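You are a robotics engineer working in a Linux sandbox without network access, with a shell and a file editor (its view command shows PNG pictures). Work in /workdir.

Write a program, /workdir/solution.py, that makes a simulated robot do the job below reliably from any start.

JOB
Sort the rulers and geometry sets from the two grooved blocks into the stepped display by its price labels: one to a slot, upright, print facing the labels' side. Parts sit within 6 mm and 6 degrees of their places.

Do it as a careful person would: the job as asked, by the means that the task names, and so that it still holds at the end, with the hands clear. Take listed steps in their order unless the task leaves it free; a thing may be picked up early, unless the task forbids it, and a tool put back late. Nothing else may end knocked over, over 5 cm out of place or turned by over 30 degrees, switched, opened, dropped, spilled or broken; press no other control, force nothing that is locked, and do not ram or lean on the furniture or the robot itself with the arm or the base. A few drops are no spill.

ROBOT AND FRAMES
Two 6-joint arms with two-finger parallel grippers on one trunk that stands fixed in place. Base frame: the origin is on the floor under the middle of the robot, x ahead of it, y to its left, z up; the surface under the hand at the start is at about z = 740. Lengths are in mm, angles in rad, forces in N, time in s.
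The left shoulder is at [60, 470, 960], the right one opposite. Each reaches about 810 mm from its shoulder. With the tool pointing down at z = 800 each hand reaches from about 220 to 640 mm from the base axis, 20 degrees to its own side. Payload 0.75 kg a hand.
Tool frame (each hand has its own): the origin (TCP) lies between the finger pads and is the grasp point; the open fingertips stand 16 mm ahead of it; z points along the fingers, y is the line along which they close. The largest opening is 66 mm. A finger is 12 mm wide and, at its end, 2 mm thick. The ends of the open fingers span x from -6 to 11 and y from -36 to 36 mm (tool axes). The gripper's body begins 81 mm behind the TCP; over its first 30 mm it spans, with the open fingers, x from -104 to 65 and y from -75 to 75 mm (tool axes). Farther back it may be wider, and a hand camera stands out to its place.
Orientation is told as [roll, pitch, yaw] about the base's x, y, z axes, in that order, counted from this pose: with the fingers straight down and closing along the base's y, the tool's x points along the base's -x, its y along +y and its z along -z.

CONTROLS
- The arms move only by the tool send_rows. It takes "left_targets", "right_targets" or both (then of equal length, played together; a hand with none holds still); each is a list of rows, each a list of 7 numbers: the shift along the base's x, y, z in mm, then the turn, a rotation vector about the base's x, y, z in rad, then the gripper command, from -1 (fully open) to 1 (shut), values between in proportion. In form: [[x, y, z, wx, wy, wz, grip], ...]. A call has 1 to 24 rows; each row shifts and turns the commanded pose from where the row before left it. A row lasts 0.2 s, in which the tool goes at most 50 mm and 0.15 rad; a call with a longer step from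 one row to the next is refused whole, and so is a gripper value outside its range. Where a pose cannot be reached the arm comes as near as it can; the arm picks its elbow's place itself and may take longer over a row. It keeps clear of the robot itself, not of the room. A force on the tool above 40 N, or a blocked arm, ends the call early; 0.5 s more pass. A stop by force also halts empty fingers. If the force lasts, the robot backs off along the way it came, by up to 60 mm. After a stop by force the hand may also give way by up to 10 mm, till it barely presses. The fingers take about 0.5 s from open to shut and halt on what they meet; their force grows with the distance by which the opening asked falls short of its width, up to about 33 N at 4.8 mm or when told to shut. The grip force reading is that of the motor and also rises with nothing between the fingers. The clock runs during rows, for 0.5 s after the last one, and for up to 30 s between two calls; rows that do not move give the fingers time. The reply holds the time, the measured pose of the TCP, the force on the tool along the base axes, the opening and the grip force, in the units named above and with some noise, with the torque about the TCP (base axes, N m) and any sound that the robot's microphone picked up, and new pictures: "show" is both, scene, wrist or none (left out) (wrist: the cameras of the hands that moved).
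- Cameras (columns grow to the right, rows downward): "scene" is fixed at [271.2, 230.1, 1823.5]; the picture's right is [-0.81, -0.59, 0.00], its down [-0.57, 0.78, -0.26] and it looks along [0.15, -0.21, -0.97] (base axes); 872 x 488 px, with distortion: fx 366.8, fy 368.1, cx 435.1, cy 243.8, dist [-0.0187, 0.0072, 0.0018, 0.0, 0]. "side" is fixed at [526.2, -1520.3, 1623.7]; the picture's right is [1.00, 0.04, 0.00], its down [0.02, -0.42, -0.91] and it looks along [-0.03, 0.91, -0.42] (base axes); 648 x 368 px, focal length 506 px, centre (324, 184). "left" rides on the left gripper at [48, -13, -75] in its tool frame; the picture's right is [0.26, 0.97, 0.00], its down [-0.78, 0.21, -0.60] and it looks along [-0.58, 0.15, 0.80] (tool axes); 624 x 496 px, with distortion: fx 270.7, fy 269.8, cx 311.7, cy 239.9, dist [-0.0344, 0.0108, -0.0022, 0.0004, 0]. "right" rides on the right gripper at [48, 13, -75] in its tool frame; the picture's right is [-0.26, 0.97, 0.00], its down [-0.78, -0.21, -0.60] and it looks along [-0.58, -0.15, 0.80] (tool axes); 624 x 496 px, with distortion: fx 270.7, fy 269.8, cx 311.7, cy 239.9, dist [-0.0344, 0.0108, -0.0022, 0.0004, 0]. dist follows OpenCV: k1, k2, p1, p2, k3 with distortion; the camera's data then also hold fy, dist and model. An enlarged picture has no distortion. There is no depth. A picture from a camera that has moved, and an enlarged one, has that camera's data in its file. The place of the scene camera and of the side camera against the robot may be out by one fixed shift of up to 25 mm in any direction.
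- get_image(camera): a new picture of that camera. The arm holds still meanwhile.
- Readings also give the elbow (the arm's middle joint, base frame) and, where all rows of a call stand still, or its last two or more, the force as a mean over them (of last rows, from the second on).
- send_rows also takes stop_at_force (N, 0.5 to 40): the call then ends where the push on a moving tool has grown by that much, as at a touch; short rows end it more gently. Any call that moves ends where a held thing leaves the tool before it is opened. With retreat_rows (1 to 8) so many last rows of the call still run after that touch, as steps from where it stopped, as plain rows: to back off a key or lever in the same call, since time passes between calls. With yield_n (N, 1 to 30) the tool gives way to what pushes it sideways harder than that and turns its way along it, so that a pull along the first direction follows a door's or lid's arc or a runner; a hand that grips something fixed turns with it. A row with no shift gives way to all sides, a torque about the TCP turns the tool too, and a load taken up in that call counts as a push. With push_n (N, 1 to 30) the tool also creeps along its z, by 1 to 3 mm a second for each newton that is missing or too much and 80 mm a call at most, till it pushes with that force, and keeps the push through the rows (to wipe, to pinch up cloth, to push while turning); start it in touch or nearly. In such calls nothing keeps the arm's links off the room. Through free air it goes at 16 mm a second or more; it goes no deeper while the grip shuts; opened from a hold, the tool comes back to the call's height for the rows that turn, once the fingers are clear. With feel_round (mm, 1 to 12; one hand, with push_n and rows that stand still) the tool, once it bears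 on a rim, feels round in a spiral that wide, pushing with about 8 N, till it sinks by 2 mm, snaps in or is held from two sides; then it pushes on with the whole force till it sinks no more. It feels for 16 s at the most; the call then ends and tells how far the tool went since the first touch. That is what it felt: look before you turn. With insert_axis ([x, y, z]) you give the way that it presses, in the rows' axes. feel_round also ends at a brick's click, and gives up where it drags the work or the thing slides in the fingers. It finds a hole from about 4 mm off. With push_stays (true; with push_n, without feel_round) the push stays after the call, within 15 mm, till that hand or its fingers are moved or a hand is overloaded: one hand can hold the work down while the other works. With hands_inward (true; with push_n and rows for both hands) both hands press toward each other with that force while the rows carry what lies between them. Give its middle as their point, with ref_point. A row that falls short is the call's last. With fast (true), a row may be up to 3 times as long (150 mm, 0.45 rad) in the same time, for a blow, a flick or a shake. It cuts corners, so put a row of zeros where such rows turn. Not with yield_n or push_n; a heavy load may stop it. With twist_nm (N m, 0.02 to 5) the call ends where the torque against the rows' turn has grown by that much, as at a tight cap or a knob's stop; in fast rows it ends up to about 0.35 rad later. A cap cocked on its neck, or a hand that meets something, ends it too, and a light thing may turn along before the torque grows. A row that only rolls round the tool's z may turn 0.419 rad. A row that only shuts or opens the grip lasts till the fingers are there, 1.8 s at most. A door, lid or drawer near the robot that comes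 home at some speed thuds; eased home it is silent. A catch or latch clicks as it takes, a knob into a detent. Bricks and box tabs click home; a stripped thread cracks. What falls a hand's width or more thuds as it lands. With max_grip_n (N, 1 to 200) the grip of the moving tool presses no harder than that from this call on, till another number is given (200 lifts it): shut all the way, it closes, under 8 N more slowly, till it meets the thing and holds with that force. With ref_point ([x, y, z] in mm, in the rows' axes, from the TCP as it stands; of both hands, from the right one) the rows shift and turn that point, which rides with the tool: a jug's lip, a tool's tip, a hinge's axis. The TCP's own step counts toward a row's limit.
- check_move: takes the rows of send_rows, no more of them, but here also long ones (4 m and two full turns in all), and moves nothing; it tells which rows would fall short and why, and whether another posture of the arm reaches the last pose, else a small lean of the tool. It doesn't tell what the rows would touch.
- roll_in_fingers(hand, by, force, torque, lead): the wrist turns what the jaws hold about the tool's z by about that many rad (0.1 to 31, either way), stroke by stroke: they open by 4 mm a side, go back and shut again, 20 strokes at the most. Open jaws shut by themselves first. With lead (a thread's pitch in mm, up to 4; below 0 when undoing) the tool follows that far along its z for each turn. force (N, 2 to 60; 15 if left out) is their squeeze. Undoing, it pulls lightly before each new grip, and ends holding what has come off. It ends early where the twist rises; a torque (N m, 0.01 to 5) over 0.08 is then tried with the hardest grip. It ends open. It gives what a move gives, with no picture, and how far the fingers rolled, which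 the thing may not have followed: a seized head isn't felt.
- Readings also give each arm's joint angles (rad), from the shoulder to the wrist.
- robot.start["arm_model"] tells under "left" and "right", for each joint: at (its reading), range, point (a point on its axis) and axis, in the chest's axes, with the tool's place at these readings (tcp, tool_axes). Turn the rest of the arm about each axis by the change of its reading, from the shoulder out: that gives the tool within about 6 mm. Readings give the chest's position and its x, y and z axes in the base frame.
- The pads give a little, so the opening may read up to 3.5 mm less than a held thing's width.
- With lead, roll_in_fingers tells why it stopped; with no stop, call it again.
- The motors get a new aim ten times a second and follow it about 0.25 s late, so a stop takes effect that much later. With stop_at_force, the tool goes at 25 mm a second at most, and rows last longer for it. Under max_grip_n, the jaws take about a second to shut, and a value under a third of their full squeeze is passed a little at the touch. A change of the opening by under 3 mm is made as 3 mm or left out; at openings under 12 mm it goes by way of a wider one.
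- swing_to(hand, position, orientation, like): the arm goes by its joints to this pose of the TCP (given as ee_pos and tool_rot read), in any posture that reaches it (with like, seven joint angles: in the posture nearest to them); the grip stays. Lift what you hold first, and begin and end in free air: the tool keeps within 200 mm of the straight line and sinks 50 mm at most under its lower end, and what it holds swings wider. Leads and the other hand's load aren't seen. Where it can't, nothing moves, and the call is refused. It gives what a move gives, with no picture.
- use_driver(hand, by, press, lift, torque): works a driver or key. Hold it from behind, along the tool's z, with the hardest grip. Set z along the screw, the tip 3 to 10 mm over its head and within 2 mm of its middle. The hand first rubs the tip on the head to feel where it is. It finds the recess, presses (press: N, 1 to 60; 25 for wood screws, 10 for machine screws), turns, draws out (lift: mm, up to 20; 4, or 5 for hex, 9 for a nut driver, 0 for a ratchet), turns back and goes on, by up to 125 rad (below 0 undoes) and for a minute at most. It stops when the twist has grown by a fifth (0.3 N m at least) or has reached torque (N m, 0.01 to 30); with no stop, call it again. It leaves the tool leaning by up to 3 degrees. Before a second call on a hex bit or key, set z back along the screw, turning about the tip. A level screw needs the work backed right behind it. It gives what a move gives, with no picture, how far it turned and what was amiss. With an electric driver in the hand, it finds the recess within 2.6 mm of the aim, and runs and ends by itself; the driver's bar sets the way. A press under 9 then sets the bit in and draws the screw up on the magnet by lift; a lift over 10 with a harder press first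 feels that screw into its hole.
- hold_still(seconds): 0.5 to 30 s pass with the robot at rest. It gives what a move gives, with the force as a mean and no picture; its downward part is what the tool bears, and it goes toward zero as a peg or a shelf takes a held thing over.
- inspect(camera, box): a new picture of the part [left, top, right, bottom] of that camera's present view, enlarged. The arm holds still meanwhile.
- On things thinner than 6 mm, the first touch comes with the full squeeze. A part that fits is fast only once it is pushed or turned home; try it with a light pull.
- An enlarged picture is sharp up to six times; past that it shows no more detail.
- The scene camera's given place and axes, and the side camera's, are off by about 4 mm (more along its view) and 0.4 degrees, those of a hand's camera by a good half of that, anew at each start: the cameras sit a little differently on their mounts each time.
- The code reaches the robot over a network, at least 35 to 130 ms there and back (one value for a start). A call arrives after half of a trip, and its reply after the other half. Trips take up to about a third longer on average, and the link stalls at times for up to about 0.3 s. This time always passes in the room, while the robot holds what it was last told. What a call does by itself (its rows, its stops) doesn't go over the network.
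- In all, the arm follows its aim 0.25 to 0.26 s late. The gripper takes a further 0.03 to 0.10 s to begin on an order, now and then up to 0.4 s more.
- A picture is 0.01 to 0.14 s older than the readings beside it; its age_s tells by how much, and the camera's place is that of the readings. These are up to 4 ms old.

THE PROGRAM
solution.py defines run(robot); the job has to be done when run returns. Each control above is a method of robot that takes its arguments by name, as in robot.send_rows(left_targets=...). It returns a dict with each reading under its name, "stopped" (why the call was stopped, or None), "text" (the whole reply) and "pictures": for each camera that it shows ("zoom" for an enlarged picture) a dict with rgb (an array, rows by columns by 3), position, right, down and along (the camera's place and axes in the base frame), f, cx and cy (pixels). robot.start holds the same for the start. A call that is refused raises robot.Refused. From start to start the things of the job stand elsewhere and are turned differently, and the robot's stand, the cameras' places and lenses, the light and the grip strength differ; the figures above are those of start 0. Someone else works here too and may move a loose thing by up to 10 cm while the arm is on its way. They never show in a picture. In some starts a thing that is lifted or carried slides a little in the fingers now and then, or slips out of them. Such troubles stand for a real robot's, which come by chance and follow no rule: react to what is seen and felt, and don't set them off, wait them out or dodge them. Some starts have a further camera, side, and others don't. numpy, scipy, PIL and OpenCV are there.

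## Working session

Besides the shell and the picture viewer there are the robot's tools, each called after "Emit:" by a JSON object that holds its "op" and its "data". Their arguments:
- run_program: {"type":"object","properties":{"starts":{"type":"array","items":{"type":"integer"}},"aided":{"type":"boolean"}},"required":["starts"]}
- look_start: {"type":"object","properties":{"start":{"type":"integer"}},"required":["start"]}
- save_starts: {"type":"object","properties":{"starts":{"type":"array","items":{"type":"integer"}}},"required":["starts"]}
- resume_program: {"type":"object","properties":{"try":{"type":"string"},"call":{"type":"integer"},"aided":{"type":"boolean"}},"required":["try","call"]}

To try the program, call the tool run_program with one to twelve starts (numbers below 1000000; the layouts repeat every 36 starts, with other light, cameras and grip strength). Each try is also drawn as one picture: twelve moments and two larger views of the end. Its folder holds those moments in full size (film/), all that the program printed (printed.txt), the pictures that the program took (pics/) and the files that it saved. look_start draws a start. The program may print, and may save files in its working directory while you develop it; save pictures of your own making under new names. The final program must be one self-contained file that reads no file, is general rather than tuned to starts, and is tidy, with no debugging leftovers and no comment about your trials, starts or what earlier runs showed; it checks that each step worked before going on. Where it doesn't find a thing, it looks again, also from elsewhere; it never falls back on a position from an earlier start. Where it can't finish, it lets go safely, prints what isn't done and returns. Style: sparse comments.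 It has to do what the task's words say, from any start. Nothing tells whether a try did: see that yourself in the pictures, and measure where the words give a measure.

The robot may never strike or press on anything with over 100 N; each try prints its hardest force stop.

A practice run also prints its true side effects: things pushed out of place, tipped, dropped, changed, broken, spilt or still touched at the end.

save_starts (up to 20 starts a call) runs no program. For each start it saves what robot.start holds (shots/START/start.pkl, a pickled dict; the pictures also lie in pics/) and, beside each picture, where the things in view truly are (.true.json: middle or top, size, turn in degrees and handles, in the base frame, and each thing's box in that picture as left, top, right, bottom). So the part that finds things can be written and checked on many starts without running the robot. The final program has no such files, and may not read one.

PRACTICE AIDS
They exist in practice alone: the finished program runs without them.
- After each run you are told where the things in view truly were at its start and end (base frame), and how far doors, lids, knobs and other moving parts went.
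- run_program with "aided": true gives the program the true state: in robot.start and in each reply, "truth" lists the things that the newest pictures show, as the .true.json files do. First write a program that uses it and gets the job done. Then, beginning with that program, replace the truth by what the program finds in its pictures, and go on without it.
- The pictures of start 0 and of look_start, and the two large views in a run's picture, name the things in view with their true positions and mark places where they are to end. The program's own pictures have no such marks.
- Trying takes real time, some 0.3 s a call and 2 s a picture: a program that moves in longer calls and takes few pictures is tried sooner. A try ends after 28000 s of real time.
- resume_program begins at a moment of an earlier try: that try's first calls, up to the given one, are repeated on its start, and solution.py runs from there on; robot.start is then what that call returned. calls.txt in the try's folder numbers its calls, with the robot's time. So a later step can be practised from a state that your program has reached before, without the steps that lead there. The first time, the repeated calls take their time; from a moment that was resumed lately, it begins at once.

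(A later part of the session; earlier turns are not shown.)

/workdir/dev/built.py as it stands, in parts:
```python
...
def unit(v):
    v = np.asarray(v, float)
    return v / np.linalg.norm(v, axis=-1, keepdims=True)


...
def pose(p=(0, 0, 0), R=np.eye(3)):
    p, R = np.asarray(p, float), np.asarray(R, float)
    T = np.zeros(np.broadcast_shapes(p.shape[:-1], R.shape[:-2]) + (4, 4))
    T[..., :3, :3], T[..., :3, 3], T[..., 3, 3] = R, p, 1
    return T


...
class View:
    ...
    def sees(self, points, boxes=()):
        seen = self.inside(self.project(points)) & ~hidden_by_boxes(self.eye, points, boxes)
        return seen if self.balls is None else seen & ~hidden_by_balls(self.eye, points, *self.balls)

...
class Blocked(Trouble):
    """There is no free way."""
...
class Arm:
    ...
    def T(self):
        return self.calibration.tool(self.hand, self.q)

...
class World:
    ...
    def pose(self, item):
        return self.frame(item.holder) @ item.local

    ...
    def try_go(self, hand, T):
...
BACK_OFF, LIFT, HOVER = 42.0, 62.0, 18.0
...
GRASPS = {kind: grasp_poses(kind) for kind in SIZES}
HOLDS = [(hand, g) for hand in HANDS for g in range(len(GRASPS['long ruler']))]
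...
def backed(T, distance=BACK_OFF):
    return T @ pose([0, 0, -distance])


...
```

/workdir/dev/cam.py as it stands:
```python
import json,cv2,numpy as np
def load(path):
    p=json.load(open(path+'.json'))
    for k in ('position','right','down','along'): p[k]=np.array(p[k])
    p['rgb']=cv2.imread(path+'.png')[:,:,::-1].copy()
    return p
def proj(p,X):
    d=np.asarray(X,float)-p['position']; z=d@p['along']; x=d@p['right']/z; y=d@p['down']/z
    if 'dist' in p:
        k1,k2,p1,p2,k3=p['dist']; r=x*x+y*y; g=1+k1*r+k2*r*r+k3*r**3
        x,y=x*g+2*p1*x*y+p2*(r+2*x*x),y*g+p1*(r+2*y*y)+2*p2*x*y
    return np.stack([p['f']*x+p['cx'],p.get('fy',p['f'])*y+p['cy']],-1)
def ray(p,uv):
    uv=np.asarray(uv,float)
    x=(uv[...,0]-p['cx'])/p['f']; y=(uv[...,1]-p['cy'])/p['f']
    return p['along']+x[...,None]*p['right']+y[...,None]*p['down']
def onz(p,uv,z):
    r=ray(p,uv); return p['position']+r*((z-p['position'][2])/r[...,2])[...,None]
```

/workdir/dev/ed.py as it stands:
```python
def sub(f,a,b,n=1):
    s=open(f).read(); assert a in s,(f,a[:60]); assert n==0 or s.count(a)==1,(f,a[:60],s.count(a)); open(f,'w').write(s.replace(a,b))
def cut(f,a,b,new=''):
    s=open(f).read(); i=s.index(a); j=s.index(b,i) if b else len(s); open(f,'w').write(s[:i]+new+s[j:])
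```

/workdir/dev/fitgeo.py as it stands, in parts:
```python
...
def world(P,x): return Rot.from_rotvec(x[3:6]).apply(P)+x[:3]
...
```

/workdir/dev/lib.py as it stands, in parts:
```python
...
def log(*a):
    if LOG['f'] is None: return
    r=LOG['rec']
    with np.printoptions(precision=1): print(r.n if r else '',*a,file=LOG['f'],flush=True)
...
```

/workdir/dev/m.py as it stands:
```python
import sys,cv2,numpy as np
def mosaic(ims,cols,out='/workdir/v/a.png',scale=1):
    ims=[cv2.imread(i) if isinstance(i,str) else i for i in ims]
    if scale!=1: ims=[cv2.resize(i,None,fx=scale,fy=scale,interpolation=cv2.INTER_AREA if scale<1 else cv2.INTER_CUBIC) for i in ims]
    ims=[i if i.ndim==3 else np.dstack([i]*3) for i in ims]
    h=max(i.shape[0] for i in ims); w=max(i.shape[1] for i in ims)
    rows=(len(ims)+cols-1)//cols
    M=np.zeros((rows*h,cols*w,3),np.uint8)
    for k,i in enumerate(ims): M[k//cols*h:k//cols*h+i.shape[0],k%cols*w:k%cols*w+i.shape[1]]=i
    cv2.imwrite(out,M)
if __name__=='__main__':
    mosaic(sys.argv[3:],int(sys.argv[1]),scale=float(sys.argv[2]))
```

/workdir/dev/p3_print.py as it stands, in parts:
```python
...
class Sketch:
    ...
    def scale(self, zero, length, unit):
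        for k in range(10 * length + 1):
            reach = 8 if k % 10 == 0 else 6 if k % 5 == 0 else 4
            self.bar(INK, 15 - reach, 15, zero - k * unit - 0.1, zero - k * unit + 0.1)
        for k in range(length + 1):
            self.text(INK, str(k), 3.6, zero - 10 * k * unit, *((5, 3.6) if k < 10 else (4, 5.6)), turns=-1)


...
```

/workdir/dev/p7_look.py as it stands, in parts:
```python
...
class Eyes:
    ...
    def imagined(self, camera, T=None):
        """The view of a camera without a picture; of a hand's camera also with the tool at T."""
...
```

```bash
cd /workdir/dev && sed -n 1920,2440p built.py
```

```text
        self.calibrate(OTHER[hand] if world.held(hand) else hand, thing, 1.8, 3)

    def study(self, hand, thing, count, survey):
        """Adds pictures of a block to its survey, from sides as far apart as can be had."""
        frame, outline = self.world.frame(thing), corners(*self.world.bound(thing))
        target = apply(frame, 135 * UP)
        for _ in range(count):
            poses, travel = self.viewpoints(hand, target, (300, 650), (0.05, 0.95), 4000)
            sights = unit((poses @ CAMERA_MOUNT[hand])[:, :3, 3] - target)
            scores = 3 * apart(sights, survey.sights, 0.7) + 2 * np.minimum(np.abs(sights @ frame[:3, 1]), 0.75)
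            best = np.argsort(travel / 3000 - scores)[:40]
            shown = np.array([self.imagined(hand, T).sees(outline, [self.world.sign]).mean() for T in poses[best]])
            if self.go_to_best(hand, poses[best], scores[best] - travel[best] / 3000 + 3 * shown):
                view = self.photograph(hand, outline)
                if not self.match(view, thing):
                    self.confirm(thing, 'scene')
                survey.add(view, self.world.frame(thing))

    def survey(self):
        """Finds the items that stand in the blocks: as many of each kind as still have a slot."""
        world = self.world
        world.items = [item for item in world.items if item.holder not in BLOCKS]
        surveys = {block: Survey() for block in BLOCKS}
        for block in BLOCKS:
            view = self.photograph('scene', corners(*world.bound(block)))
            if self.match(view, block):
                surveys[block].add(view, world.frame(block))
        for own in (6, 3, 3):
            for hand in HANDS:
                self.study(hand, hand + ' block', own, surveys[hand + ' block'])
                self.study(hand, OTHER[hand] + ' block', 2, surveys[OTHER[hand] + ' block'])
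                world.park(hand)
            found, wanted = [], world.missing_kinds()
            findings = [(*finding, block) for block in BLOCKS for finding in surveys[block].findings()]
            for score, kind, local, block in sorted(findings, key=lambda finding: -finding[0]):
                if kind in wanted and score > FAINT:
                    wanted.remove(kind)
                    found.append((score, Item(kind, block, local)))
            if not wanted and all(score > PLAIN for score, _ in found):
                break
        world.items += [item for _, item in found]
        world.stale = False

    def before(self, item):
        """What may hide an item."""
        return self.world.screens(lambda other: other is not item) + self.world.solids()

    def face(self, hand, item, taken=(), coming=()):
        """Brings a hand's camera before an item's face, away from the sights already taken; gives the sight."""
        world, T = self.world, self.world.pose(item)
        points = face_points(item.kind, T)
        middle, others = points.mean(0), self.before(item)
        poses, travel = self.viewpoints(hand, middle, (190, 560), (-0.3, 1.2), 6000, coming, (0.25, 0.5))
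        sights = (poses @ CAMERA_MOUNT[hand])[:, :3, 3] - middle
        far, sights = np.linalg.norm(sights, axis=1), unit(sights)
        scores = (4 * np.minimum(np.abs(sights @ T[:3, 1]), 0.9) + 4 * apart(sights, taken, 0.45)
                  - travel / 3500 - far / 1000)
        best = np.argsort(-scores)[:100]
        for k in best:
            view = self.imagined(hand, poses[k])
            scores[k] += 5 * view.sees(points, others).mean()
            scores[k] -= hidden_by_boxes(view.eye, 1.5 * points - 0.5 * view.eye, others[:len(world.items) - 1]).mean()
            scores[k] += 0.7 * min(self.edge_count(view, 'display'), 140) / 140 if len(coming) else 0
        if not self.go_to_best(hand, poses[best], scores[best]):
            return None
        sight = unit(self.imagined(hand).eye - middle)
        return sight

    def portrait(self, camera, item, margin=20.0):
        return self.photograph(camera, face_points(item.kind, self.world.pose(item), margin))

    def refit(self, item, facing=False, swings=(0.0,)):
        """Corrects a held item's place in the fingers by one picture; gives the fit and how far the foot moved."""
        wide, before = len(swings) > 1, self.world.pose(item)
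        view = self.photograph(OTHER[item.holder]) if wide else self.portrait(OTHER[item.holder], item)
        pivot = apply(inverse(item.local), PAD) * [1, 0, 1]

        def best_fit(T, pivot):
            fits = [fit_print(view, item.kind, T @ pose(pivot, about(1, swing)) @ pose(-pivot), pivot,
                              self.before(item), 40 if wide else 16) for swing in swings]
            found, score = max(fits, key=lambda fit: fit[1])
            # The farther off a fit lies, the better it has to be.
            return found, score - np.clip((gap(T, found)[0] - 6) / 150, 0, 0.18)

        T, score = best_fit(before, pivot)
        if facing:
            mirrored, rival = best_fit(turned_over(before), pivot * [-1, 1, 1])
            item.trust += score - rival if max(score, rival) > POOR_FIT else 0
            if item.trust < 0:
                T, score, item.trust = mirrored, rival, -item.trust
        if score > POOR_FIT:
            item.local = inverse(self.world.frame(item.holder)) @ T
        return score, gap(before, T)[0]

    def examine(self, item):
        """Finds how an item that is held up in free air sits in the fingers, and which way it faces."""
        taken, best = [], 0.0
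        for k in range(5):
            taken += [sight for sight in [self.face(OTHER[item.holder], item, taken)] if sight is not None]
            swings = np.arange(-5, 6) * 0.55 if k > 1 and best < POOR_FIT else (0.0,)
            score, moved = self.refit(item, item.trust < 0.12, swings)
            best = max(best, score)
            if item.trust > 0.06 and (score > SURE_FIT or (score > POOR_FIT and moved < 4)):
                return
        if best < POOR_FIT and self.world.arms[item.holder].opening < THINNEST:
            raise Dropped(f'the {item.kind} is not in the {item.holder} hand')

    def watch(self, item, thing, coming):
        """Sets the free hand to watch an item that hangs over a thing, and checks the places of both."""
        watcher, taken = OTHER[item.holder], []
        for _ in range(3):
            taken += [sight for sight in [self.face(watcher, item, taken, coming)] if sight is not None]
            self.confirm(thing, watcher)
            score, moved = self.refit(item)
            if score > SURE_FIT or (score > POOR_FIT and moved < 5):
                return

    def stands(self, item, watcher):
        """Checks that an item stands where it was put."""
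        T, taken = self.world.pose(item), []
        for _ in range(3):
            seen, score = fit_print(self.portrait(watcher, item), item.kind, T, np.zeros(3), self.before(item), 8, 0.06)
            if score > 0.8 * POOR_FIT and gap(seen, T)[0] < 7:
                return True
            taken += [sight for sight in [self.face(watcher, item, taken)] if sight is not None]
        return False


# ---------------------------------------------------------------- the job

MOST_TROUBLES = 14
PLAY = np.array([2.8, 2.3])
AIMS = grid(6, 0.5, *np.eye(3)[:2])[:, :2]


def chance_to_fit(aim):
    """For each error of the foot's place: how likely the foot enters when it is aimed so."""
    return (1 / (1 + np.exp((np.abs(aim[..., None, :] - AIMS) - PLAY) / 0.4))).prod(-1)


class Insertion:
    """Puts a held item into a slot or a groove."""

    def __init__(self, eyes, item, thing, seated):
        self.eyes, self.world, self.item, self.thing = eyes, eyes.world, item, thing
        self.arm, self.seated = self.world.arms[item.holder], seated
        self.depth = SLOT_DEPTH if thing == 'display' else GROOVE_DEPTH

    def foot(self):
        """Where the item's foot is, from the mouth."""
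        seat_to_item = inverse(self.world.frame(self.thing) @ self.seated) @ self.world.pose(self.item)
        return seat_to_item[:3, 3] - self.depth * UP

    def over(self, height, aim=(0, 0)):
        """The tool's pose with the item's foot at this height over the mouth."""
        return self.world.frame(self.thing) @ self.seated @ pose([*aim, self.depth + height]) @ inverse(self.item.local)

    def workable(self):
        """Whether the hand, as it holds the item, has reach and room there."""
        cost, clear = site_options(self.item.kind, inverse(self.item.local)[None],
                                   self.world.frame(self.thing) @ self.seated, self.world.boxes())
        k = HANDS.index(self.arm.hand)
        return np.isfinite(cost[k]) and clear[k].min() > LEAST_CLEARANCE - 3

    def settle(self, aim):
        """Brings the foot just over the mouth, as exactly as the arm allows."""
        self.arm.glide(self.over(HOVER - 4, aim), 10, 4, apply(self.item.local, [[0, 0, 0], [0, 0, 150]]))
        for height in (10, 7, 6, 5.5, 5, 4.5):
            self.arm.step_to(self.over(height, aim))
            if height < 10 and np.abs(self.foot()[:2] - aim).max() < 1.1:
                return

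    def sink(self, goal, step, aim):
        """Lowers the foot to a height; gives the place where it met something before that, if it did."""
        arm, pressed, touch = self.arm, 0.0, None
        for _ in range(20):
            foot = self.foot()
            if foot[2] < goal + 2 or pressed > 1.2 * step:
                break
            down = min(step, foot[2] - goal)
            steering = 0 if foot[2] > -4 else 0.6
            arm.step_to(between(shifted(arm.T, -down * UP), self.over(foot[2] - down, aim), [steering])[0])
            lost = down - foot[2] + self.foot()[2]
            pressed = pressed + lost if lost > 0.4 * down else 0.0
            touch = (foot if touch is None else touch) if pressed else None
        if pressed:
            arm.shift([0, 0, pressed, 0, 0, 0])
        return None if self.foot()[2] < goal + 3 else self.foot() if touch is None else touch

    def attempt(self, aim):
        """Lowers the item all the way; gives where its foot was if it did not go in."""
        self.settle(aim)
        entry, touch = self.foot(), self.sink(-7, 4, aim)
        if touch is None:
            self.eyes.refit(self.item)
            if self.foot()[2] < -2 and gap(self.arm.T, self.over(-7))[1] < 0.07:
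                self.sink(2.5 - self.depth, 8, aim)
                self.eyes.refit(self.item)
                if 5 < self.foot()[2] + self.depth < 25:
                    self.sink(2.5 - self.depth, 5, aim)
                if self.foot()[2] < 9 - self.depth:
                    return None
        self.draw_out()
        self.eyes.refit(self.item)
        return (entry if touch is None else touch)[:2]

    def draw_out(self):
        self.arm.glide(shifted(self.arm.T, max(HOVER - self.foot()[2], 0) * UP), 11, 4)

    def insert(self):
        """Tells whether the item went in; it stops early where the hold has become a bad one."""
        coming = [self.over(-self.depth), backed(self.over(-self.depth))]
        self.world.go(self.arm.hand, self.over(HOVER), coming)
        self.eyes.watch(self.item, self.thing, coming)
        belief = np.exp(-0.5 * (AIMS ** 2).sum(1) / 1.6 ** 2)
        for k in range(8):
            if k % 3 == 2:
                self.eyes.watch(self.item, self.thing, coming)
            if not self.workable():
                return False
            missed = self.attempt(AIMS[(chance_to_fit(AIMS) @ belief).argmax()])
            if missed is None:
                return True
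            belief *= 1.08 - chance_to_fit(missed)
        return False


class Job:
    def __init__(self, robot):
        self.world = World(robot)
        self.eyes = Eyes(self.world)
        self.plan, self.moves, self.outdated = None, [], True
        self.origins, self.astray, self.unconfirmed = {}, [], []
        self.shoves_left, self.searches_left = 8, 2

    def explore(self):
        shown = self.eyes.map_table()
        for hand in HANDS:
            self.eyes.calibrate(hand)
            self.world.park(hand)
        if 'display' in shown and not self.eyes.observe('scene', 'display'):
            raise Trouble('the display has moved while the arms were measured against it')
        self.origins = {thing: self.world.frame(thing) for thing in THINGS}

    def shove(self, shove):
        world, thing, arm = self.world, shove.thing, self.world.arms[shove.hand]
        before = world.frame(thing)
        arm.open_to(STEP_OPENING if thing == 'display' else 0)
        world.go(shove.hand, shove.clear_of(shove.tool, STAND_OFF), [shove.tool, shove.tool_at(1, shove.tool, before)])
        arm.glide(shove.clear_of(shove.tool, 22))
        self.eyes.confirm(thing, shove.hand)
        drift = world.frame(thing) @ inverse(before)
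        arm.glide(drift @ shove.clear_of(shove.tool, 12), 8, 1)
        arm.glide(drift @ shove.tool, 6)
        self.astray.append(thing)
        if thing == 'display':
            arm.open_to(0)
        if thing != 'display' or abs(arm.opening + 1 - STEP_WIDTH) < 5:
            arm.haul(drift @ shove.tool_at(1, shove.tool, before))
        point, tip = apply(drift, shove.point), apply(arm.T, TIP)
        world.calibration.put(thing, slid(shape_of(thing), world.frame(thing), point, (tip - point) * [1, 1, 0]), 10)
        if thing == 'display':
            arm.open_to(STEP_OPENING)
        arm.glide(shove.clear_of(arm.T, STAND_OFF), 14, 5)
        world.park(shove.hand)
        self.eyes.relocate(thing, 22.5)
        self.astray.remove(thing)

    def make_plan(self):
        """Orders the work; things that are too far for it are moved a little first."""
        while True:
            self.plan = Plan(self.world)
            self.moves = self.plan.order()
            if len(self.moves) == self.plan.first_slot or not self.shoves_left:
                return
            shove = Shoves(self.plan, self.origins).best(len(self.moves))
            if shove is None:
                return
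            self.shoves_left -= 1
            self.shove(shove)

    def grip(self, arm, item, goal):
        if arm.miss(goal) < 9:
            arm.open_to(0)
        if arm.opening > 6 or (arm.opening < THINNEST and item.kind != 'violet ruler'):
            arm.open_to(PICK_OPENING)
            arm.glide(backed(arm.T), 14, 5)
            raise Missed(f'the {item.kind} is not between the fingers')
        self.world.hand_to(item, arm.hand)
        # The pads centre the item and square it up.
        pad = apply(inverse(item.local), PAD) * [1, 0, 1]
        normal = item.local[:3, 1] * np.sign(item.local[1, 1])
        R = turn(np.cross(normal, [0, 1, 0])) @ item.local[:3, :3]
        item.local = pose(PAD - R @ pad, R)

    def pick(self, item, hold):
        world, (hand, g), block = self.world, HOLDS[hold], item.holder
        arm = world.arms[hand]
        grasp = inverse(world.pose(item)) @ taking(hand, world.pose(item), GRASPS[item.kind][g])
        arm.open_to(PICK_OPENING)
        world.go(hand, backed(world.pose(item) @ grasp), [world.pose(item) @ grasp])
        arm.glide(backed(world.pose(item) @ grasp, 34))
        self.eyes.confirm(block, hand)
        standing = world.pose(item)
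        arm.glide(standing @ grasp, 11)
        self.grip(arm, item, standing @ grasp)
        straight = drawing(hand, item.kind, standing, inverse(item.local))
        arm.glide(shifted(straight, 8 * UP), 8, 3)
        arm.glide(shifted(straight, LIFT * UP), 13, 3)
        world.calibration.loosen(block, 0.7)

    def hold_up(self, item, holds):
        """Takes an item to a handy place in free air, for one hold or for a pass between two, and examines it."""
        world, stations = self.world, STATIONS[item.kind]
        costs = self.plan.stations[item.kind][holds].sum(0) + 0.3 * (1 - stations[:, 2, 2])
        grasps = [inverse(item.local)] + [GRASPS[item.kind][HOLDS[hold][1]] for hold in holds[1:]]
        bodies = []
        for hand, grasp in zip((item.holder, OTHER[item.holder]), grasps):
            q, ok = posture(hand, stations @ grasp)
            costs = costs + np.where(ok, np.linalg.norm((q - world.arms[hand].posture) * LEVER, axis=1) / 3000, np.inf)
            bodies += arm_balls(hand, q, body_balls(hand))
        if len(holds) > 1:
            costs = costs + np.where(ball_gaps(*bodies) > 20, 0, np.inf)
        else:
            toward = unit(shoulder(OTHER[item.holder]) + [250, 0, 200] - apply(stations, 100 * UP))
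            costs = costs - 0.5 * np.abs((toward * stations[:, :3, 1]).sum(1))
        if np.isinf(costs.min()):
            raise Blocked('there is no free place to hold the item up')
        world.go(item.holder, stations[(costs + world.rng.uniform(0, 0.15, len(costs))).argmin()] @ grasps[0])
        self.eyes.examine(item)

    def hand_over(self, item, old, new):
        world, (giving, _), (taking, g) = self.world, HOLDS[old], HOLDS[new]
        giver, taker, grasp = world.arms[giving], world.arms[taking], GRASPS[item.kind][g]
        self.hold_up(item, [old, new])
        if self.hold_of(item) != old:
            return
        taker.open_to(PASS_OPENING)
        if not world.try_go(taking, backed(world.pose(item) @ grasp, BACK_OFF + 15)):
            raise Blocked(f'the {taking} arm has no free way')
        taker.glide(backed(world.pose(item) @ grasp, 38), 15, 3)
        taker.glide(backed(world.pose(item) @ grasp, 12), 14, 3)
        taker.glide(world.pose(item) @ grasp, 14, 1.0)
        self.grip(taker, item, world.pose(item) @ grasp)
        giver.open_to(PASS_OPENING)
        giver.glide(backed(giver.T, BACK_OFF + 15), 20, 6)

    @staticmethod
    def hold_of(item):
        """The hold that comes nearest to how an item is held."""
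        off = [np.dot(gap(grasp, inverse(item.local)), [1, 100]) for grasp in GRASPS[item.kind]]
        return HOLDS.index((item.holder, int(np.argmin(off))))

    def deliver(self, item, site):
        """Brings a held item to a site, passing it from hand to hand where its hold does not suit."""
        plan, k, examined = self.plan, self.plan.sites.index(site), False
        thing, local = plan.homes[k]
        for _ in range(12):
            hold, insertion = self.hold_of(item), Insertion(self.eyes, item, thing, upright(local))
            starts = np.where(np.arange(len(HOLDS)) == hold, 0, np.inf)
            holds = plan.chain(item.kind, starts, plan.costs(plan.present())[k], 0 if insertion.workable() else 1)
            if holds is None:
                break
            try:
                if len(holds) > 1:
                    self.hand_over(item, *holds[:2])
                elif not examined:
                    self.hold_up(item, holds)
                elif insertion.insert():
                    self.release(item, thing, local, site if site in SLOTS else None)
                    return True
                elif insertion.workable():
                    plan.strain[k, hold] += 4 * PASS_COST
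            except (Blocked, Missed):
                if len(holds) > 1:
                    plan.passes[item.kind][hold, holds[1]] += 2 * PASS_COST
                elif examined:
                    plan.strain[k, hold] += 4 * PASS_COST
            examined = True
        plan.strain[k] += 10 * PASS_COST
        return False

    def release(self, item, thing, local, slot):
        arm = self.world.arms[item.holder]
        arm.open_to(RELEASE_OPENING)
        item.holder, item.local, item.slot = thing, local, slot
        # The hand rises as it leaves, since it sags toward the tops of the neighbours.
        start = arm.T
        arm.step_to(shifted(backed(start, 7), 8 * UP))
        arm.glide(shifted(backed(start), 12 * UP), 14, 4)
        self.world.calibration.loosen(thing, 0.7)
        if not self.eyes.stands(item, OTHER[arm.hand]) and slot:
            self.unconfirmed.append(item)

    def move(self, item, slot):
        """Takes an item to a slot, or else back to where it was; tells whether it got to the slot."""
        plan = self.plan
        if item.holder not in HANDS:
            i, j, costs = plan.sites.index(item), plan.sites.index(slot), plan.costs(plan.present())
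            holds = plan.chain(item.kind, costs[i], costs[j])
            if holds is None:
                return False
            try:
                self.pick(item, holds[0])
            except Blocked:
                plan.strain[i, holds[0]] = np.inf
                return False
        if self.deliver(item, slot):
            return True
        if not self.deliver(item, item):
            self.lay_down(item)
        return False

    def back_out(self):
        for hand, arm in self.world.arms.items():
            if not self.world.held(hand) and arm.grip > 0.9:
                arm.open_to(np.clip(arm.opening + 18, PICK_OPENING, WIDEST))
        for hand in sorted(HANDS, key=lambda hand: self.world.held(hand) is not None):
            self.world.withdraw(hand)

    def find_again(self, thing):
        before = self.world.frame(thing)
        self.eyes.relocate(thing, 112.5)
        if gap(before, self.world.frame(thing))[0] > 20:
            self.origins[thing] = self.world.frame(thing) @ inverse(before) @ self.origins[thing]
            self.world.stale |= thing in BLOCKS
        self.astray.remove(thing)

    def note(self, trouble):
        """Marks what is no longer known after a trouble."""
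        world, item = self.world, self.world.held(*HANDS)
        self.outdated = True
        if isinstance(trouble, Moved) and trouble.thing not in self.astray:
            self.astray.append(trouble.thing)
        if isinstance(trouble, Dropped) and item:
            world.items.remove(item)
        if isinstance(trouble, (Dropped, Missed)):
            world.stale = True

    def carry_on(self):
        """Brings what is known up to date and does the next move; tells whether there is more to try."""
        world = self.world
        if not self.origins:
            self.explore()
        for thing in list(self.astray):
            self.find_again(thing)
        if world.held(*HANDS):
            self.plan = Plan(world)
        else:
            if world.stale:
                self.eyes.survey()
            if self.outdated:
                self.make_plan()
                self.outdated = False
        if self.moves:
            self.moves = self.moves[1:] if self.move(*self.moves[0]) else self.plan.order()
            return True
        if not world.empty_slots() or not self.searches_left:
            return False
        self.searches_left -= 1
        for hand in HANDS:
            world.try_go(hand, PARKED[hand])
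        self.outdated = world.stale = True
        return True

    def work(self):
        troubles, shaken = 0, False
        for _ in range(5 * len(SLOTS)):
            try:
                if shaken:
                    self.back_out()
                shaken = False
                if not self.carry_on():
                    return
            except Exception as trouble:
                self.note(trouble)
                troubles, shaken = troubles + 1, True
                if troubles > MOST_TROUBLES:
                    print('Giving up:', trouble)
                    return

    def lay_down(self, item):
        """Lets go of an item as low over a free part of the table as the hand can get."""
        world, arm, count = self.world, self.world.arms[item.holder], 6000
        spots = world.rng.uniform([380, -500, 0], [620, 500, 0], (count, 3))
        T = pose(spots, Rotation.random(count, world.rng).as_matrix())
        heights = apply(T, item_balls(item.kind, item.local)[:, :3])[..., 2]
        T = shifted(T, (TABLE + 14 - heights.min(1))[:, None] * UP)
        free = world.space(arm.hand).clearance_at(T) > 9
        self.eyes.go_to_best(arm.hand, T[free], -np.ptp(heights[free], axis=1))
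        arm.open_to(PASS_OPENING)
        world.items.remove(item)
        arm.glide(backed(arm.T), 14, 5)
        print(f'Not done: one {item.kind} was left on the table.')

    def finish(self):
        """Frees the hands, takes them away and tells what is not done."""
        world = self.world
        try:
            if world.held(*HANDS):
                self.lay_down(world.held(*HANDS))
            for hand in HANDS:
                if not world.try_go(hand, PARKED[hand]):
                    world.withdraw(hand)
        except Exception as trouble:
            print('Not done: the hands are not back at rest:', trouble)
        for column, step in world.empty_slots():
            print(f'Not done: no {world.column_kinds[column]} in step {step + 1} of its column.')
        for item in self.unconfirmed:
            print(f'Not seen again after it was put in: the {item.kind} in step {item.slot[1] + 1}.')
        print(f'{len(SLOTS) - len(world.empty_slots())} of {len(SLOTS)} slots are filled.')


def run(robot):
    job = Job(robot)
    job.work()
    job.finish()
```

```bash
cd /workdir/dev && cat lib.py && cat ls.sh && grep -n "dev_truth" p*.py | head -20 && cat build.py
```

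```text
import glob,os,json,pickle,time,sys,traceback
_src=''.join(open(f).read() for f in sorted(glob.glob('/workdir/dev/p[0-9]_*.py')))
open('/tmp/all_src.py','w').write(_src) if not os.path.exists('/tmp/all_src.py') or open('/tmp/all_src.py').read()!=_src else 0
exec(compile(_src,'/tmp/all_src.py','exec'))
from scipy.optimize import least_squares
from m import mosaic
from cam import load
np.set_printoptions(suppress=True,precision=2,linewidth=160)
def truth(s): return json.load(open(f'/workdir/shots/{s}/pics/000_scene.true.json'))['things']
def true_display(s):
    D=[t for t in truth(s) if t['name']=='stepped display'][0]; return on_table(*D['centre'][:2],np.radians(D['yaw']))
def true_blocks(s):
    from fitblock import blockpose
    return [on_table(*c,y) for c,y in (blockpose(s,1),blockpose(s,-1))]
def true_item(x):
    R=about(2,np.radians(x['yaw']))@about(0,np.radians(x['tilt']-90))
    return pose(np.array(x['centre'])-R[:,2]*SIZES[x['name']][2]/2,R)
def true_items(s): return [(x['name'],true_item(x)) for x in truth(s) if x['name'] in SIZES]
ARR={'left block':[('l',20.5,3,1),('s',50.3,2,1),('v',-60,3,1),('l',-54.5,2,-1),('s',-49.8,0,1),('v',45.2,0,-1),('g',30,1,1)],
     'right block':[('l',-61.3,3,1),('s',-55,2,1),('l',55.2,2,1),('s',50,0,-1),('v',-40,0,1),('g',34.7,3,1),('g',-25,1,-1)]}
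KN={k[0]:k for k in SIZES}
def known_items(name,flip=False):
    out=[]
    for k,x,g,f in ARR[name]:
        lean=np.radians(2.4 if k=='g' else 4.6); R=about(0,-lean)@about(2,0 if f>0 else np.pi)
        T=pose([x,GROOVE_Y[g]-(1.0 if k=='g' else 1.5),9],R)
        out.append(Item(KN[k],name,pose(R=about(2,np.pi))@T if flip else T))
    return out
class Dummy:
    def __init__(s,n): s.start=pickle.load(open(f'/workdir/shots/{n}/start.pkl','rb'))
def true_world(n,robot=None):
    w=World(robot or Dummy(n)); C=w.calibration
    for name,T in zip(THINGS,[true_display(n)]+true_blocks(n)): C.put(name,T,1)
    w.items=known_items('left block')+known_items('right block'); w.stale=False
    w.sign=sign_box(pickle.load(open('/workdir/dev/signs.pkl','rb'))[n],w.frame('display')); w.left_wall=max(600,w.frame('left block')[1,3]+235)
    return w
def gname(k):
    h,g=HOLDS[k]; G=GRASPS['long ruler'][g]; return f"{h[0].upper()}{np.degrees(np.arctan2(-G[0,2],-G[2,2])):.0f}/{(G[:3,:3]@PAD+G[:3,3])[2]-236:.0f}{'f' if g%2 else ''}"
LOG={'f':None,'rec':None}
def log(*a):
    if LOG['f'] is None: return
    r=LOG['rec']
    with np.printoptions(precision=1): print(r.n if r else '',*a,file=LOG['f'],flush=True)
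def begin(robot):
    from rec import Rec
    r=Rec(robot); LOG.update(f=open('log.txt','w'),rec=r); return r
# dev: record every view with the state of the world
VIEWS=[]
def state(w): return dict(things={n:w.frame(n) for n in THINGS},tools={h:w.frame(h) for h in HANDS},items=[(i.kind,i.holder,w.pose(i),i.slot) for i in w.items],fixed=w.fixed_boxes() if w.sign is not None else [])
def dump(kind,view,w,**k):
    if LOG['f'] is None: return
    with open('views.pkl','ab') as f: pickle.dump(dict(what=kind,n=LOG['rec'].n,pic=LOG.get('pic',-1),camera=view.camera,T=view.T,given=view.given,balls=view.balls,**state(w),**k),f)
if 'Eyes' in globals():
    _ph,_ma=Eyes.photograph,Eyes.match
    def _photograph(s,*a,**k):
        v=_ph(s,*a,**k); LOG['pic']=v.pic=LOG.get('pic',-1)+1; dump('photo',v,s.world,caller=sys._getframe(1).f_code.co_name+'/'+sys._getframe(2).f_code.co_name); return v
    def _match(s,v,thing,*a,**k):
        r=_ma(s,v,thing,*a,**k); dump('match',v,s.world,thing=thing,ok=r,of=v.pic); return r
    Eyes.photograph,Eyes.match=_photograph,_match
def picture(f):
    j=json.load(open(f[:-4]+'.json')); j=j.get('camera',j) if isinstance(j.get('camera'),dict) else j
    return j
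def pic_files(folder): return sorted(glob.glob(folder+'/pics/*.png'),key=lambda f:int(os.path.basename(f).split('_')[0]))
def run_pics(folder): return [f[:-4] for f in pic_files(folder) if not os.path.basename(f).startswith('000_')]
class Replay:
    class Refused(Exception): pass
    def __init__(s,folder):
        from rec import calls
        s.C=calls(folder); s.k=0; s.P=run_pics(folder); s.start=dict(s.C[0][3],pictures={c:load(f'{folder}/pics/000_{c}') for c in ('scene','left','right')})
    def __getattr__(s,name):
        def g(**kw):
            s.k+=1
            if s.k>=len(s.C): raise EOFError
            n,nm,k,r,dt,note=s.C[s.k]; assert nm==name,(s.k,nm,name); r=dict(r)
            if name in('get_image','inspect'): r['pictures']={'zoom' if name=='inspect' else kw['camera']:load(s.P.pop(0))}
            return r
        return g
def views(folder):
    """dumped records; each with its View (.T as estimated)"""
    f=open(folder+'/views.pkl','rb'); P=run_pics(folder); out=[]
    while True:
        try: d=pickle.load(f)
        except Exception: break
        if d['what']=='photo': d['file']=P[d['pic']]; d['ok']=None; out.append(d)
        elif d['what']=='match': out[d['of']].update({k:v for k,v in d.items() if k not in('what','n','pic')})
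    return out
def view_of(d):
    v=View(load(d['file']),d['balls']); v.T=d['T']; v.camera=d['camera']; return v
_FIRST={}
def dev_first(*k):
    _FIRST[k]=_FIRST.get(k,0)+1; return _FIRST[k]<=1
def dev_truth(w,item):
    t=getattr(LOG['rec'],'truth',None)
    if not t: return
    t=t['things'] if isinstance(t,dict) else t
    c=apply(w.pose(item),[0,0,SIZES[item.kind][2]/2]); k=[x for x in t if x['name']==item.kind]
    if k:
        x=min(k,key=lambda x:np.linalg.norm(c-x['centre'])); log('truth',item.kind,(np.array(x['centre'])-c)@w.pose(item)[:3,:3],x['yaw'],x['tilt'],{a:b for a,b in x.items() if a not in('name','centre','size','yaw','tilt','box')})
#!/bin/bash
# short summary of run logs
for f in "$@"; do echo "$(basename $f): moves $(grep -c ' MOVE' $f/log.txt) missed $(grep -c MISSED $f/log.txt) chains $(grep -c CHAIN $f/log.txt) refit $(grep -c ' refit' $f/log.txt) poor $(awk '$2=="refit" && $5<0.17' $f/log.txt | wc -l) nomatch $(grep -c 'match.*False' $f/log.txt) faces $(grep -c ' face ' $f/log.txt) shoves $(grep -c SHOVE $f/log.txt) trouble $(grep -c TROUBLE $f/log.txt) stop $(grep -c STOPPED $f/log.txt)"; done
p7_look.py:260:        dev_truth(self.world, item)
# builds /workdir/dev/built.py from the p-files, without the development lines
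import ast,glob,re,builtins
src=''.join(open(f).read() for f in sorted(glob.glob('/workdir/dev/p[0-9]_*.py')))
def dev(n):
    if isinstance(n,ast.Expr):
        v=n.value.body if isinstance(n.value,ast.IfExp) else n.value
        return isinstance(v,ast.Call) and isinstance(v.func,ast.Name) and v.func.id in('log','dev_truth')
    return isinstance(n,ast.Assign) and ast.unparse(n.targets[0])=='view.share'
drop={k for n in ast.walk(ast.parse(src)) if dev(n) for k in range(n.lineno,n.end_lineno+1)}
src=''.join(l for k,l in enumerate(src.splitlines(True),1) if k not in drop)
src=src.replace('except (Blocked, Missed) as trouble:','except (Blocked, Missed):')
src=re.sub(r'\n{4,}','\n\n\n',src)
src=re.sub(r'\n+(# -{20,})',r'\n\n\n\1',src).rstrip()+'\n'
open('/workdir/dev/built.py','w').write(src)
tree=ast.parse(src)
loads=[n.id for n in ast.walk(tree) if isinstance(n,ast.Name) and isinstance(n.ctx,ast.Load)]
attrs=[n.attr for n in ast.walk(tree) if isinstance(n,ast.Attribute) and isinstance(n.ctx,ast.Load)]
stores={n.id for n in ast.walk(tree) if isinstance(n,ast.Name) and not isinstance(n.ctx,ast.Load)}|{n.arg for n in ast.walk(tree) if isinstance(n,ast.arg)}
defs={n.name for n in ast.walk(tree) if isinstance(n,(ast.FunctionDef,ast.ClassDef))}|{n.name for n in ast.walk(tree) if isinstance(n,ast.ExceptHandler) and n.name}
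imps={(a.asname or a.name) for n in ast.walk(tree) if isinstance(n,(ast.Import,ast.ImportFrom)) for a in n.names}
print('undefined',set(loads)-stores-defs-imps-set(dir(builtins)))
print('unused',sorted(x for x in stores|defs|imps if x not in loads and x not in attrs and not x.startswith('_')))
print('unused attrs',sorted({n.attr for n in ast.walk(tree) if isinstance(n,ast.Attribute) and isinstance(n.ctx,ast.Store)}-set(attrs)))
for f in ast.walk(tree):
    if isinstance(f,ast.FunctionDef):
        L={n.id for n in ast.walk(f) if isinstance(n,ast.Name) and isinstance(n.ctx,ast.Load)}
        S={n.id for n in ast.walk(f) if isinstance(n,ast.Name) and isinstance(n.ctx,ast.Store)}|{a.arg for a in f.args.args}|{n.name for n in ast.walk(f) if isinstance(n,ast.ExceptHandler) and n.name}
        u=[x for x in S-L if x not in('_','self')]
        if u: print('unused local',f.name,u)
L=src.splitlines(); print(len(L),'lines; over 120:',[k+1 for k,l in enumerate(L) if len(l)>120])
```

```bash
cd /workdir && ls runs | sed 's/_start/ /' | awk '{print $2}' | sort -n | uniq | tr '\n' ' '; echo; ls runs | sed 's/_start/ /' | awk '{print $2%36}' | sort -n | uniq -c | tr '\n' ';'; df -h /workdir | tail -1; du -sh runs
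```

```text
0 2 3 4 5 7 10 12 13 16 17 18 19 20 23 37 39 42 44 45 46 47 49 50 51 56 57 58 61 72 74 75 86 93 95 96 108 
      5 0;      1 1;      2 2;      4 3;      2 4;      5 5;      1 6;      1 7;      3 8;      1 9;     13 10;      3 11;      5 12;      2 13;      4 14;      2 15;      2 16;      1 17;      2 18;      1 19;      3 20;      3 21;      1 22;      2 23;      1 24;      1 25;/dev/vda        252G  4.8G   77G   6% /
3.2G	runs
```

```bash
cd /workdir/dev && grep -n "sight = unit(self.imagined" -A3 p7_look.py && grep -n "def hand_over" -A22 p8_job.py && grep -n "def scale" -A7 p3_print.py
```

```text
230:        sight = unit(self.imagined(hand).eye - middle)
231-        log('face', hand, len(poses), round(sight @ T[:3, 1], 2), round(self.imagined(hand).sees(points, others).mean(), 2))
232-        return sight
233-
212:    def hand_over(self, item, old, new):
213-        world, (giving, _), (taking, g) = self.world, HOLDS[old], HOLDS[new]
214-        giver, taker, grasp = world.arms[giving], world.arms[taking], GRASPS[item.kind][g]
215-        self.hold_up(item, [old, new])
216-        if self.hold_of(item) != old:
217-            return
218-        taker.open_to(PASS_OPENING)
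219-        if not world.try_go(taking, backed(world.pose(item) @ grasp, BACK_OFF + 15)):
220-            raise Blocked(f'the {taking} arm has no free way')
221-        taker.glide(backed(world.pose(item) @ grasp, 38), 15, 3)
222-        taker.glide(backed(world.pose(item) @ grasp, 12), 14, 3)
223-        taker.glide(world.pose(item) @ grasp, 14, 1.0)
224-        self.grip(taker, item, world.pose(item) @ grasp)
225-        giver.open_to(PASS_OPENING)
226-        giver.glide(backed(giver.T, BACK_OFF + 15), 20, 6)
227-
228-    @staticmethod
229-    def hold_of(item):
230-        """The hold that comes nearest to how an item is held."""
231-        off = [np.dot(gap(grasp, inverse(item.local)), [1, 100]) for grasp in GRASPS[item.kind]]
232-        return HOLDS.index((item.holder, int(np.argmin(off))))
233-
234-    def deliver(self, item, site):
41:    def scale(self, zero, length, unit):
42-        for k in range(10 * length + 1):
43-            reach = 8 if k % 10 == 0 else 6 if k % 5 == 0 else 4
44-            self.bar(INK, 15 - reach, 15, zero - k * unit - 0.1, zero - k * unit + 0.1)
45-        for k in range(length + 1):
46-            self.text(INK, str(k), 3.6, zero - 10 * k * unit, *((5, 3.6) if k < 10 else (4, 5.6)), turns=-1)
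47-
48-
```

```bash
cd /workdir/dev && python - <<'E'
from ed import *
sub('p7_look.py',"""        sight = unit(self.imagined(hand).eye - middle)
        log('face', hand, len(poses), round(sight @ T[:3, 1], 2), round(self.imagined(hand).sees(points, others).mean(), 2))
        return sight
""","""        log('face', hand, len(poses), round(unit(self.imagined(hand).eye - middle) @ T[:3, 1], 2), round(self.imagined(hand).sees(points, others).mean(), 2))
        return unit(self.imagined(hand).eye - middle)
""")
sub('p8_job.py',"""        world, (giving, _), (taking, g) = self.world, HOLDS[old], HOLDS[new]
        giver, taker, grasp = world.arms[giving], world.arms[taking], GRASPS[item.kind][g]
""","""        world, (hand, g) = self.world, HOLDS[new]
        giver, taker, grasp = world.arms[item.holder], world.arms[hand], GRASPS[item.kind][g]
""")
sub('p8_job.py',"""world.try_go(taking, backed(world.pose(item) @ grasp, BACK_OFF + 15)):
            raise Blocked(f'the {taking} arm""","""world.try_go(hand, backed(world.pose(item) @ grasp, BACK_OFF + 15)):
            raise Blocked(f'the {hand} arm""")
sub('p3_print.py',"def scale(self, zero, length, unit):","def scale(self, zero, length, pitch):")
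sub('p3_print.py',"zero - k * unit - 0.1, zero - k * unit + 0.1)","zero - k * pitch - 0.1, zero - k * pitch + 0.1)")
sub('p3_print.py',"zero - 10 * k * unit,","zero - 10 * k * pitch,")
E
python build.py; cat pm.sh; ./pm.sh 4 17 2>&1 | tail -8; cat ../solution.py
```

```text
undefined set()
unused []
unused attrs []
2435 lines; over 120: []
#!/bin/bash
# mock runs on two cores
cd /workdir/dev; printf '%s\n' "$@" | OMP_NUM_THREADS=1 OPENBLAS_NUM_THREADS=1 xargs -P2 -n1 python mock.py 2>&1
14 of 14 slots are filled.
4 placed 14 shoves 0 sim 1327 calls 646 pics 133 cpu 25
14 of 14 slots are filled.
17 placed 14 shoves 0 sim 1331 calls 647 pics 132 cpu 25
import sys; sys.path.insert(0,'/workdir/dev')
import lib
def run(robot): lib.run(lib.begin(robot))
```

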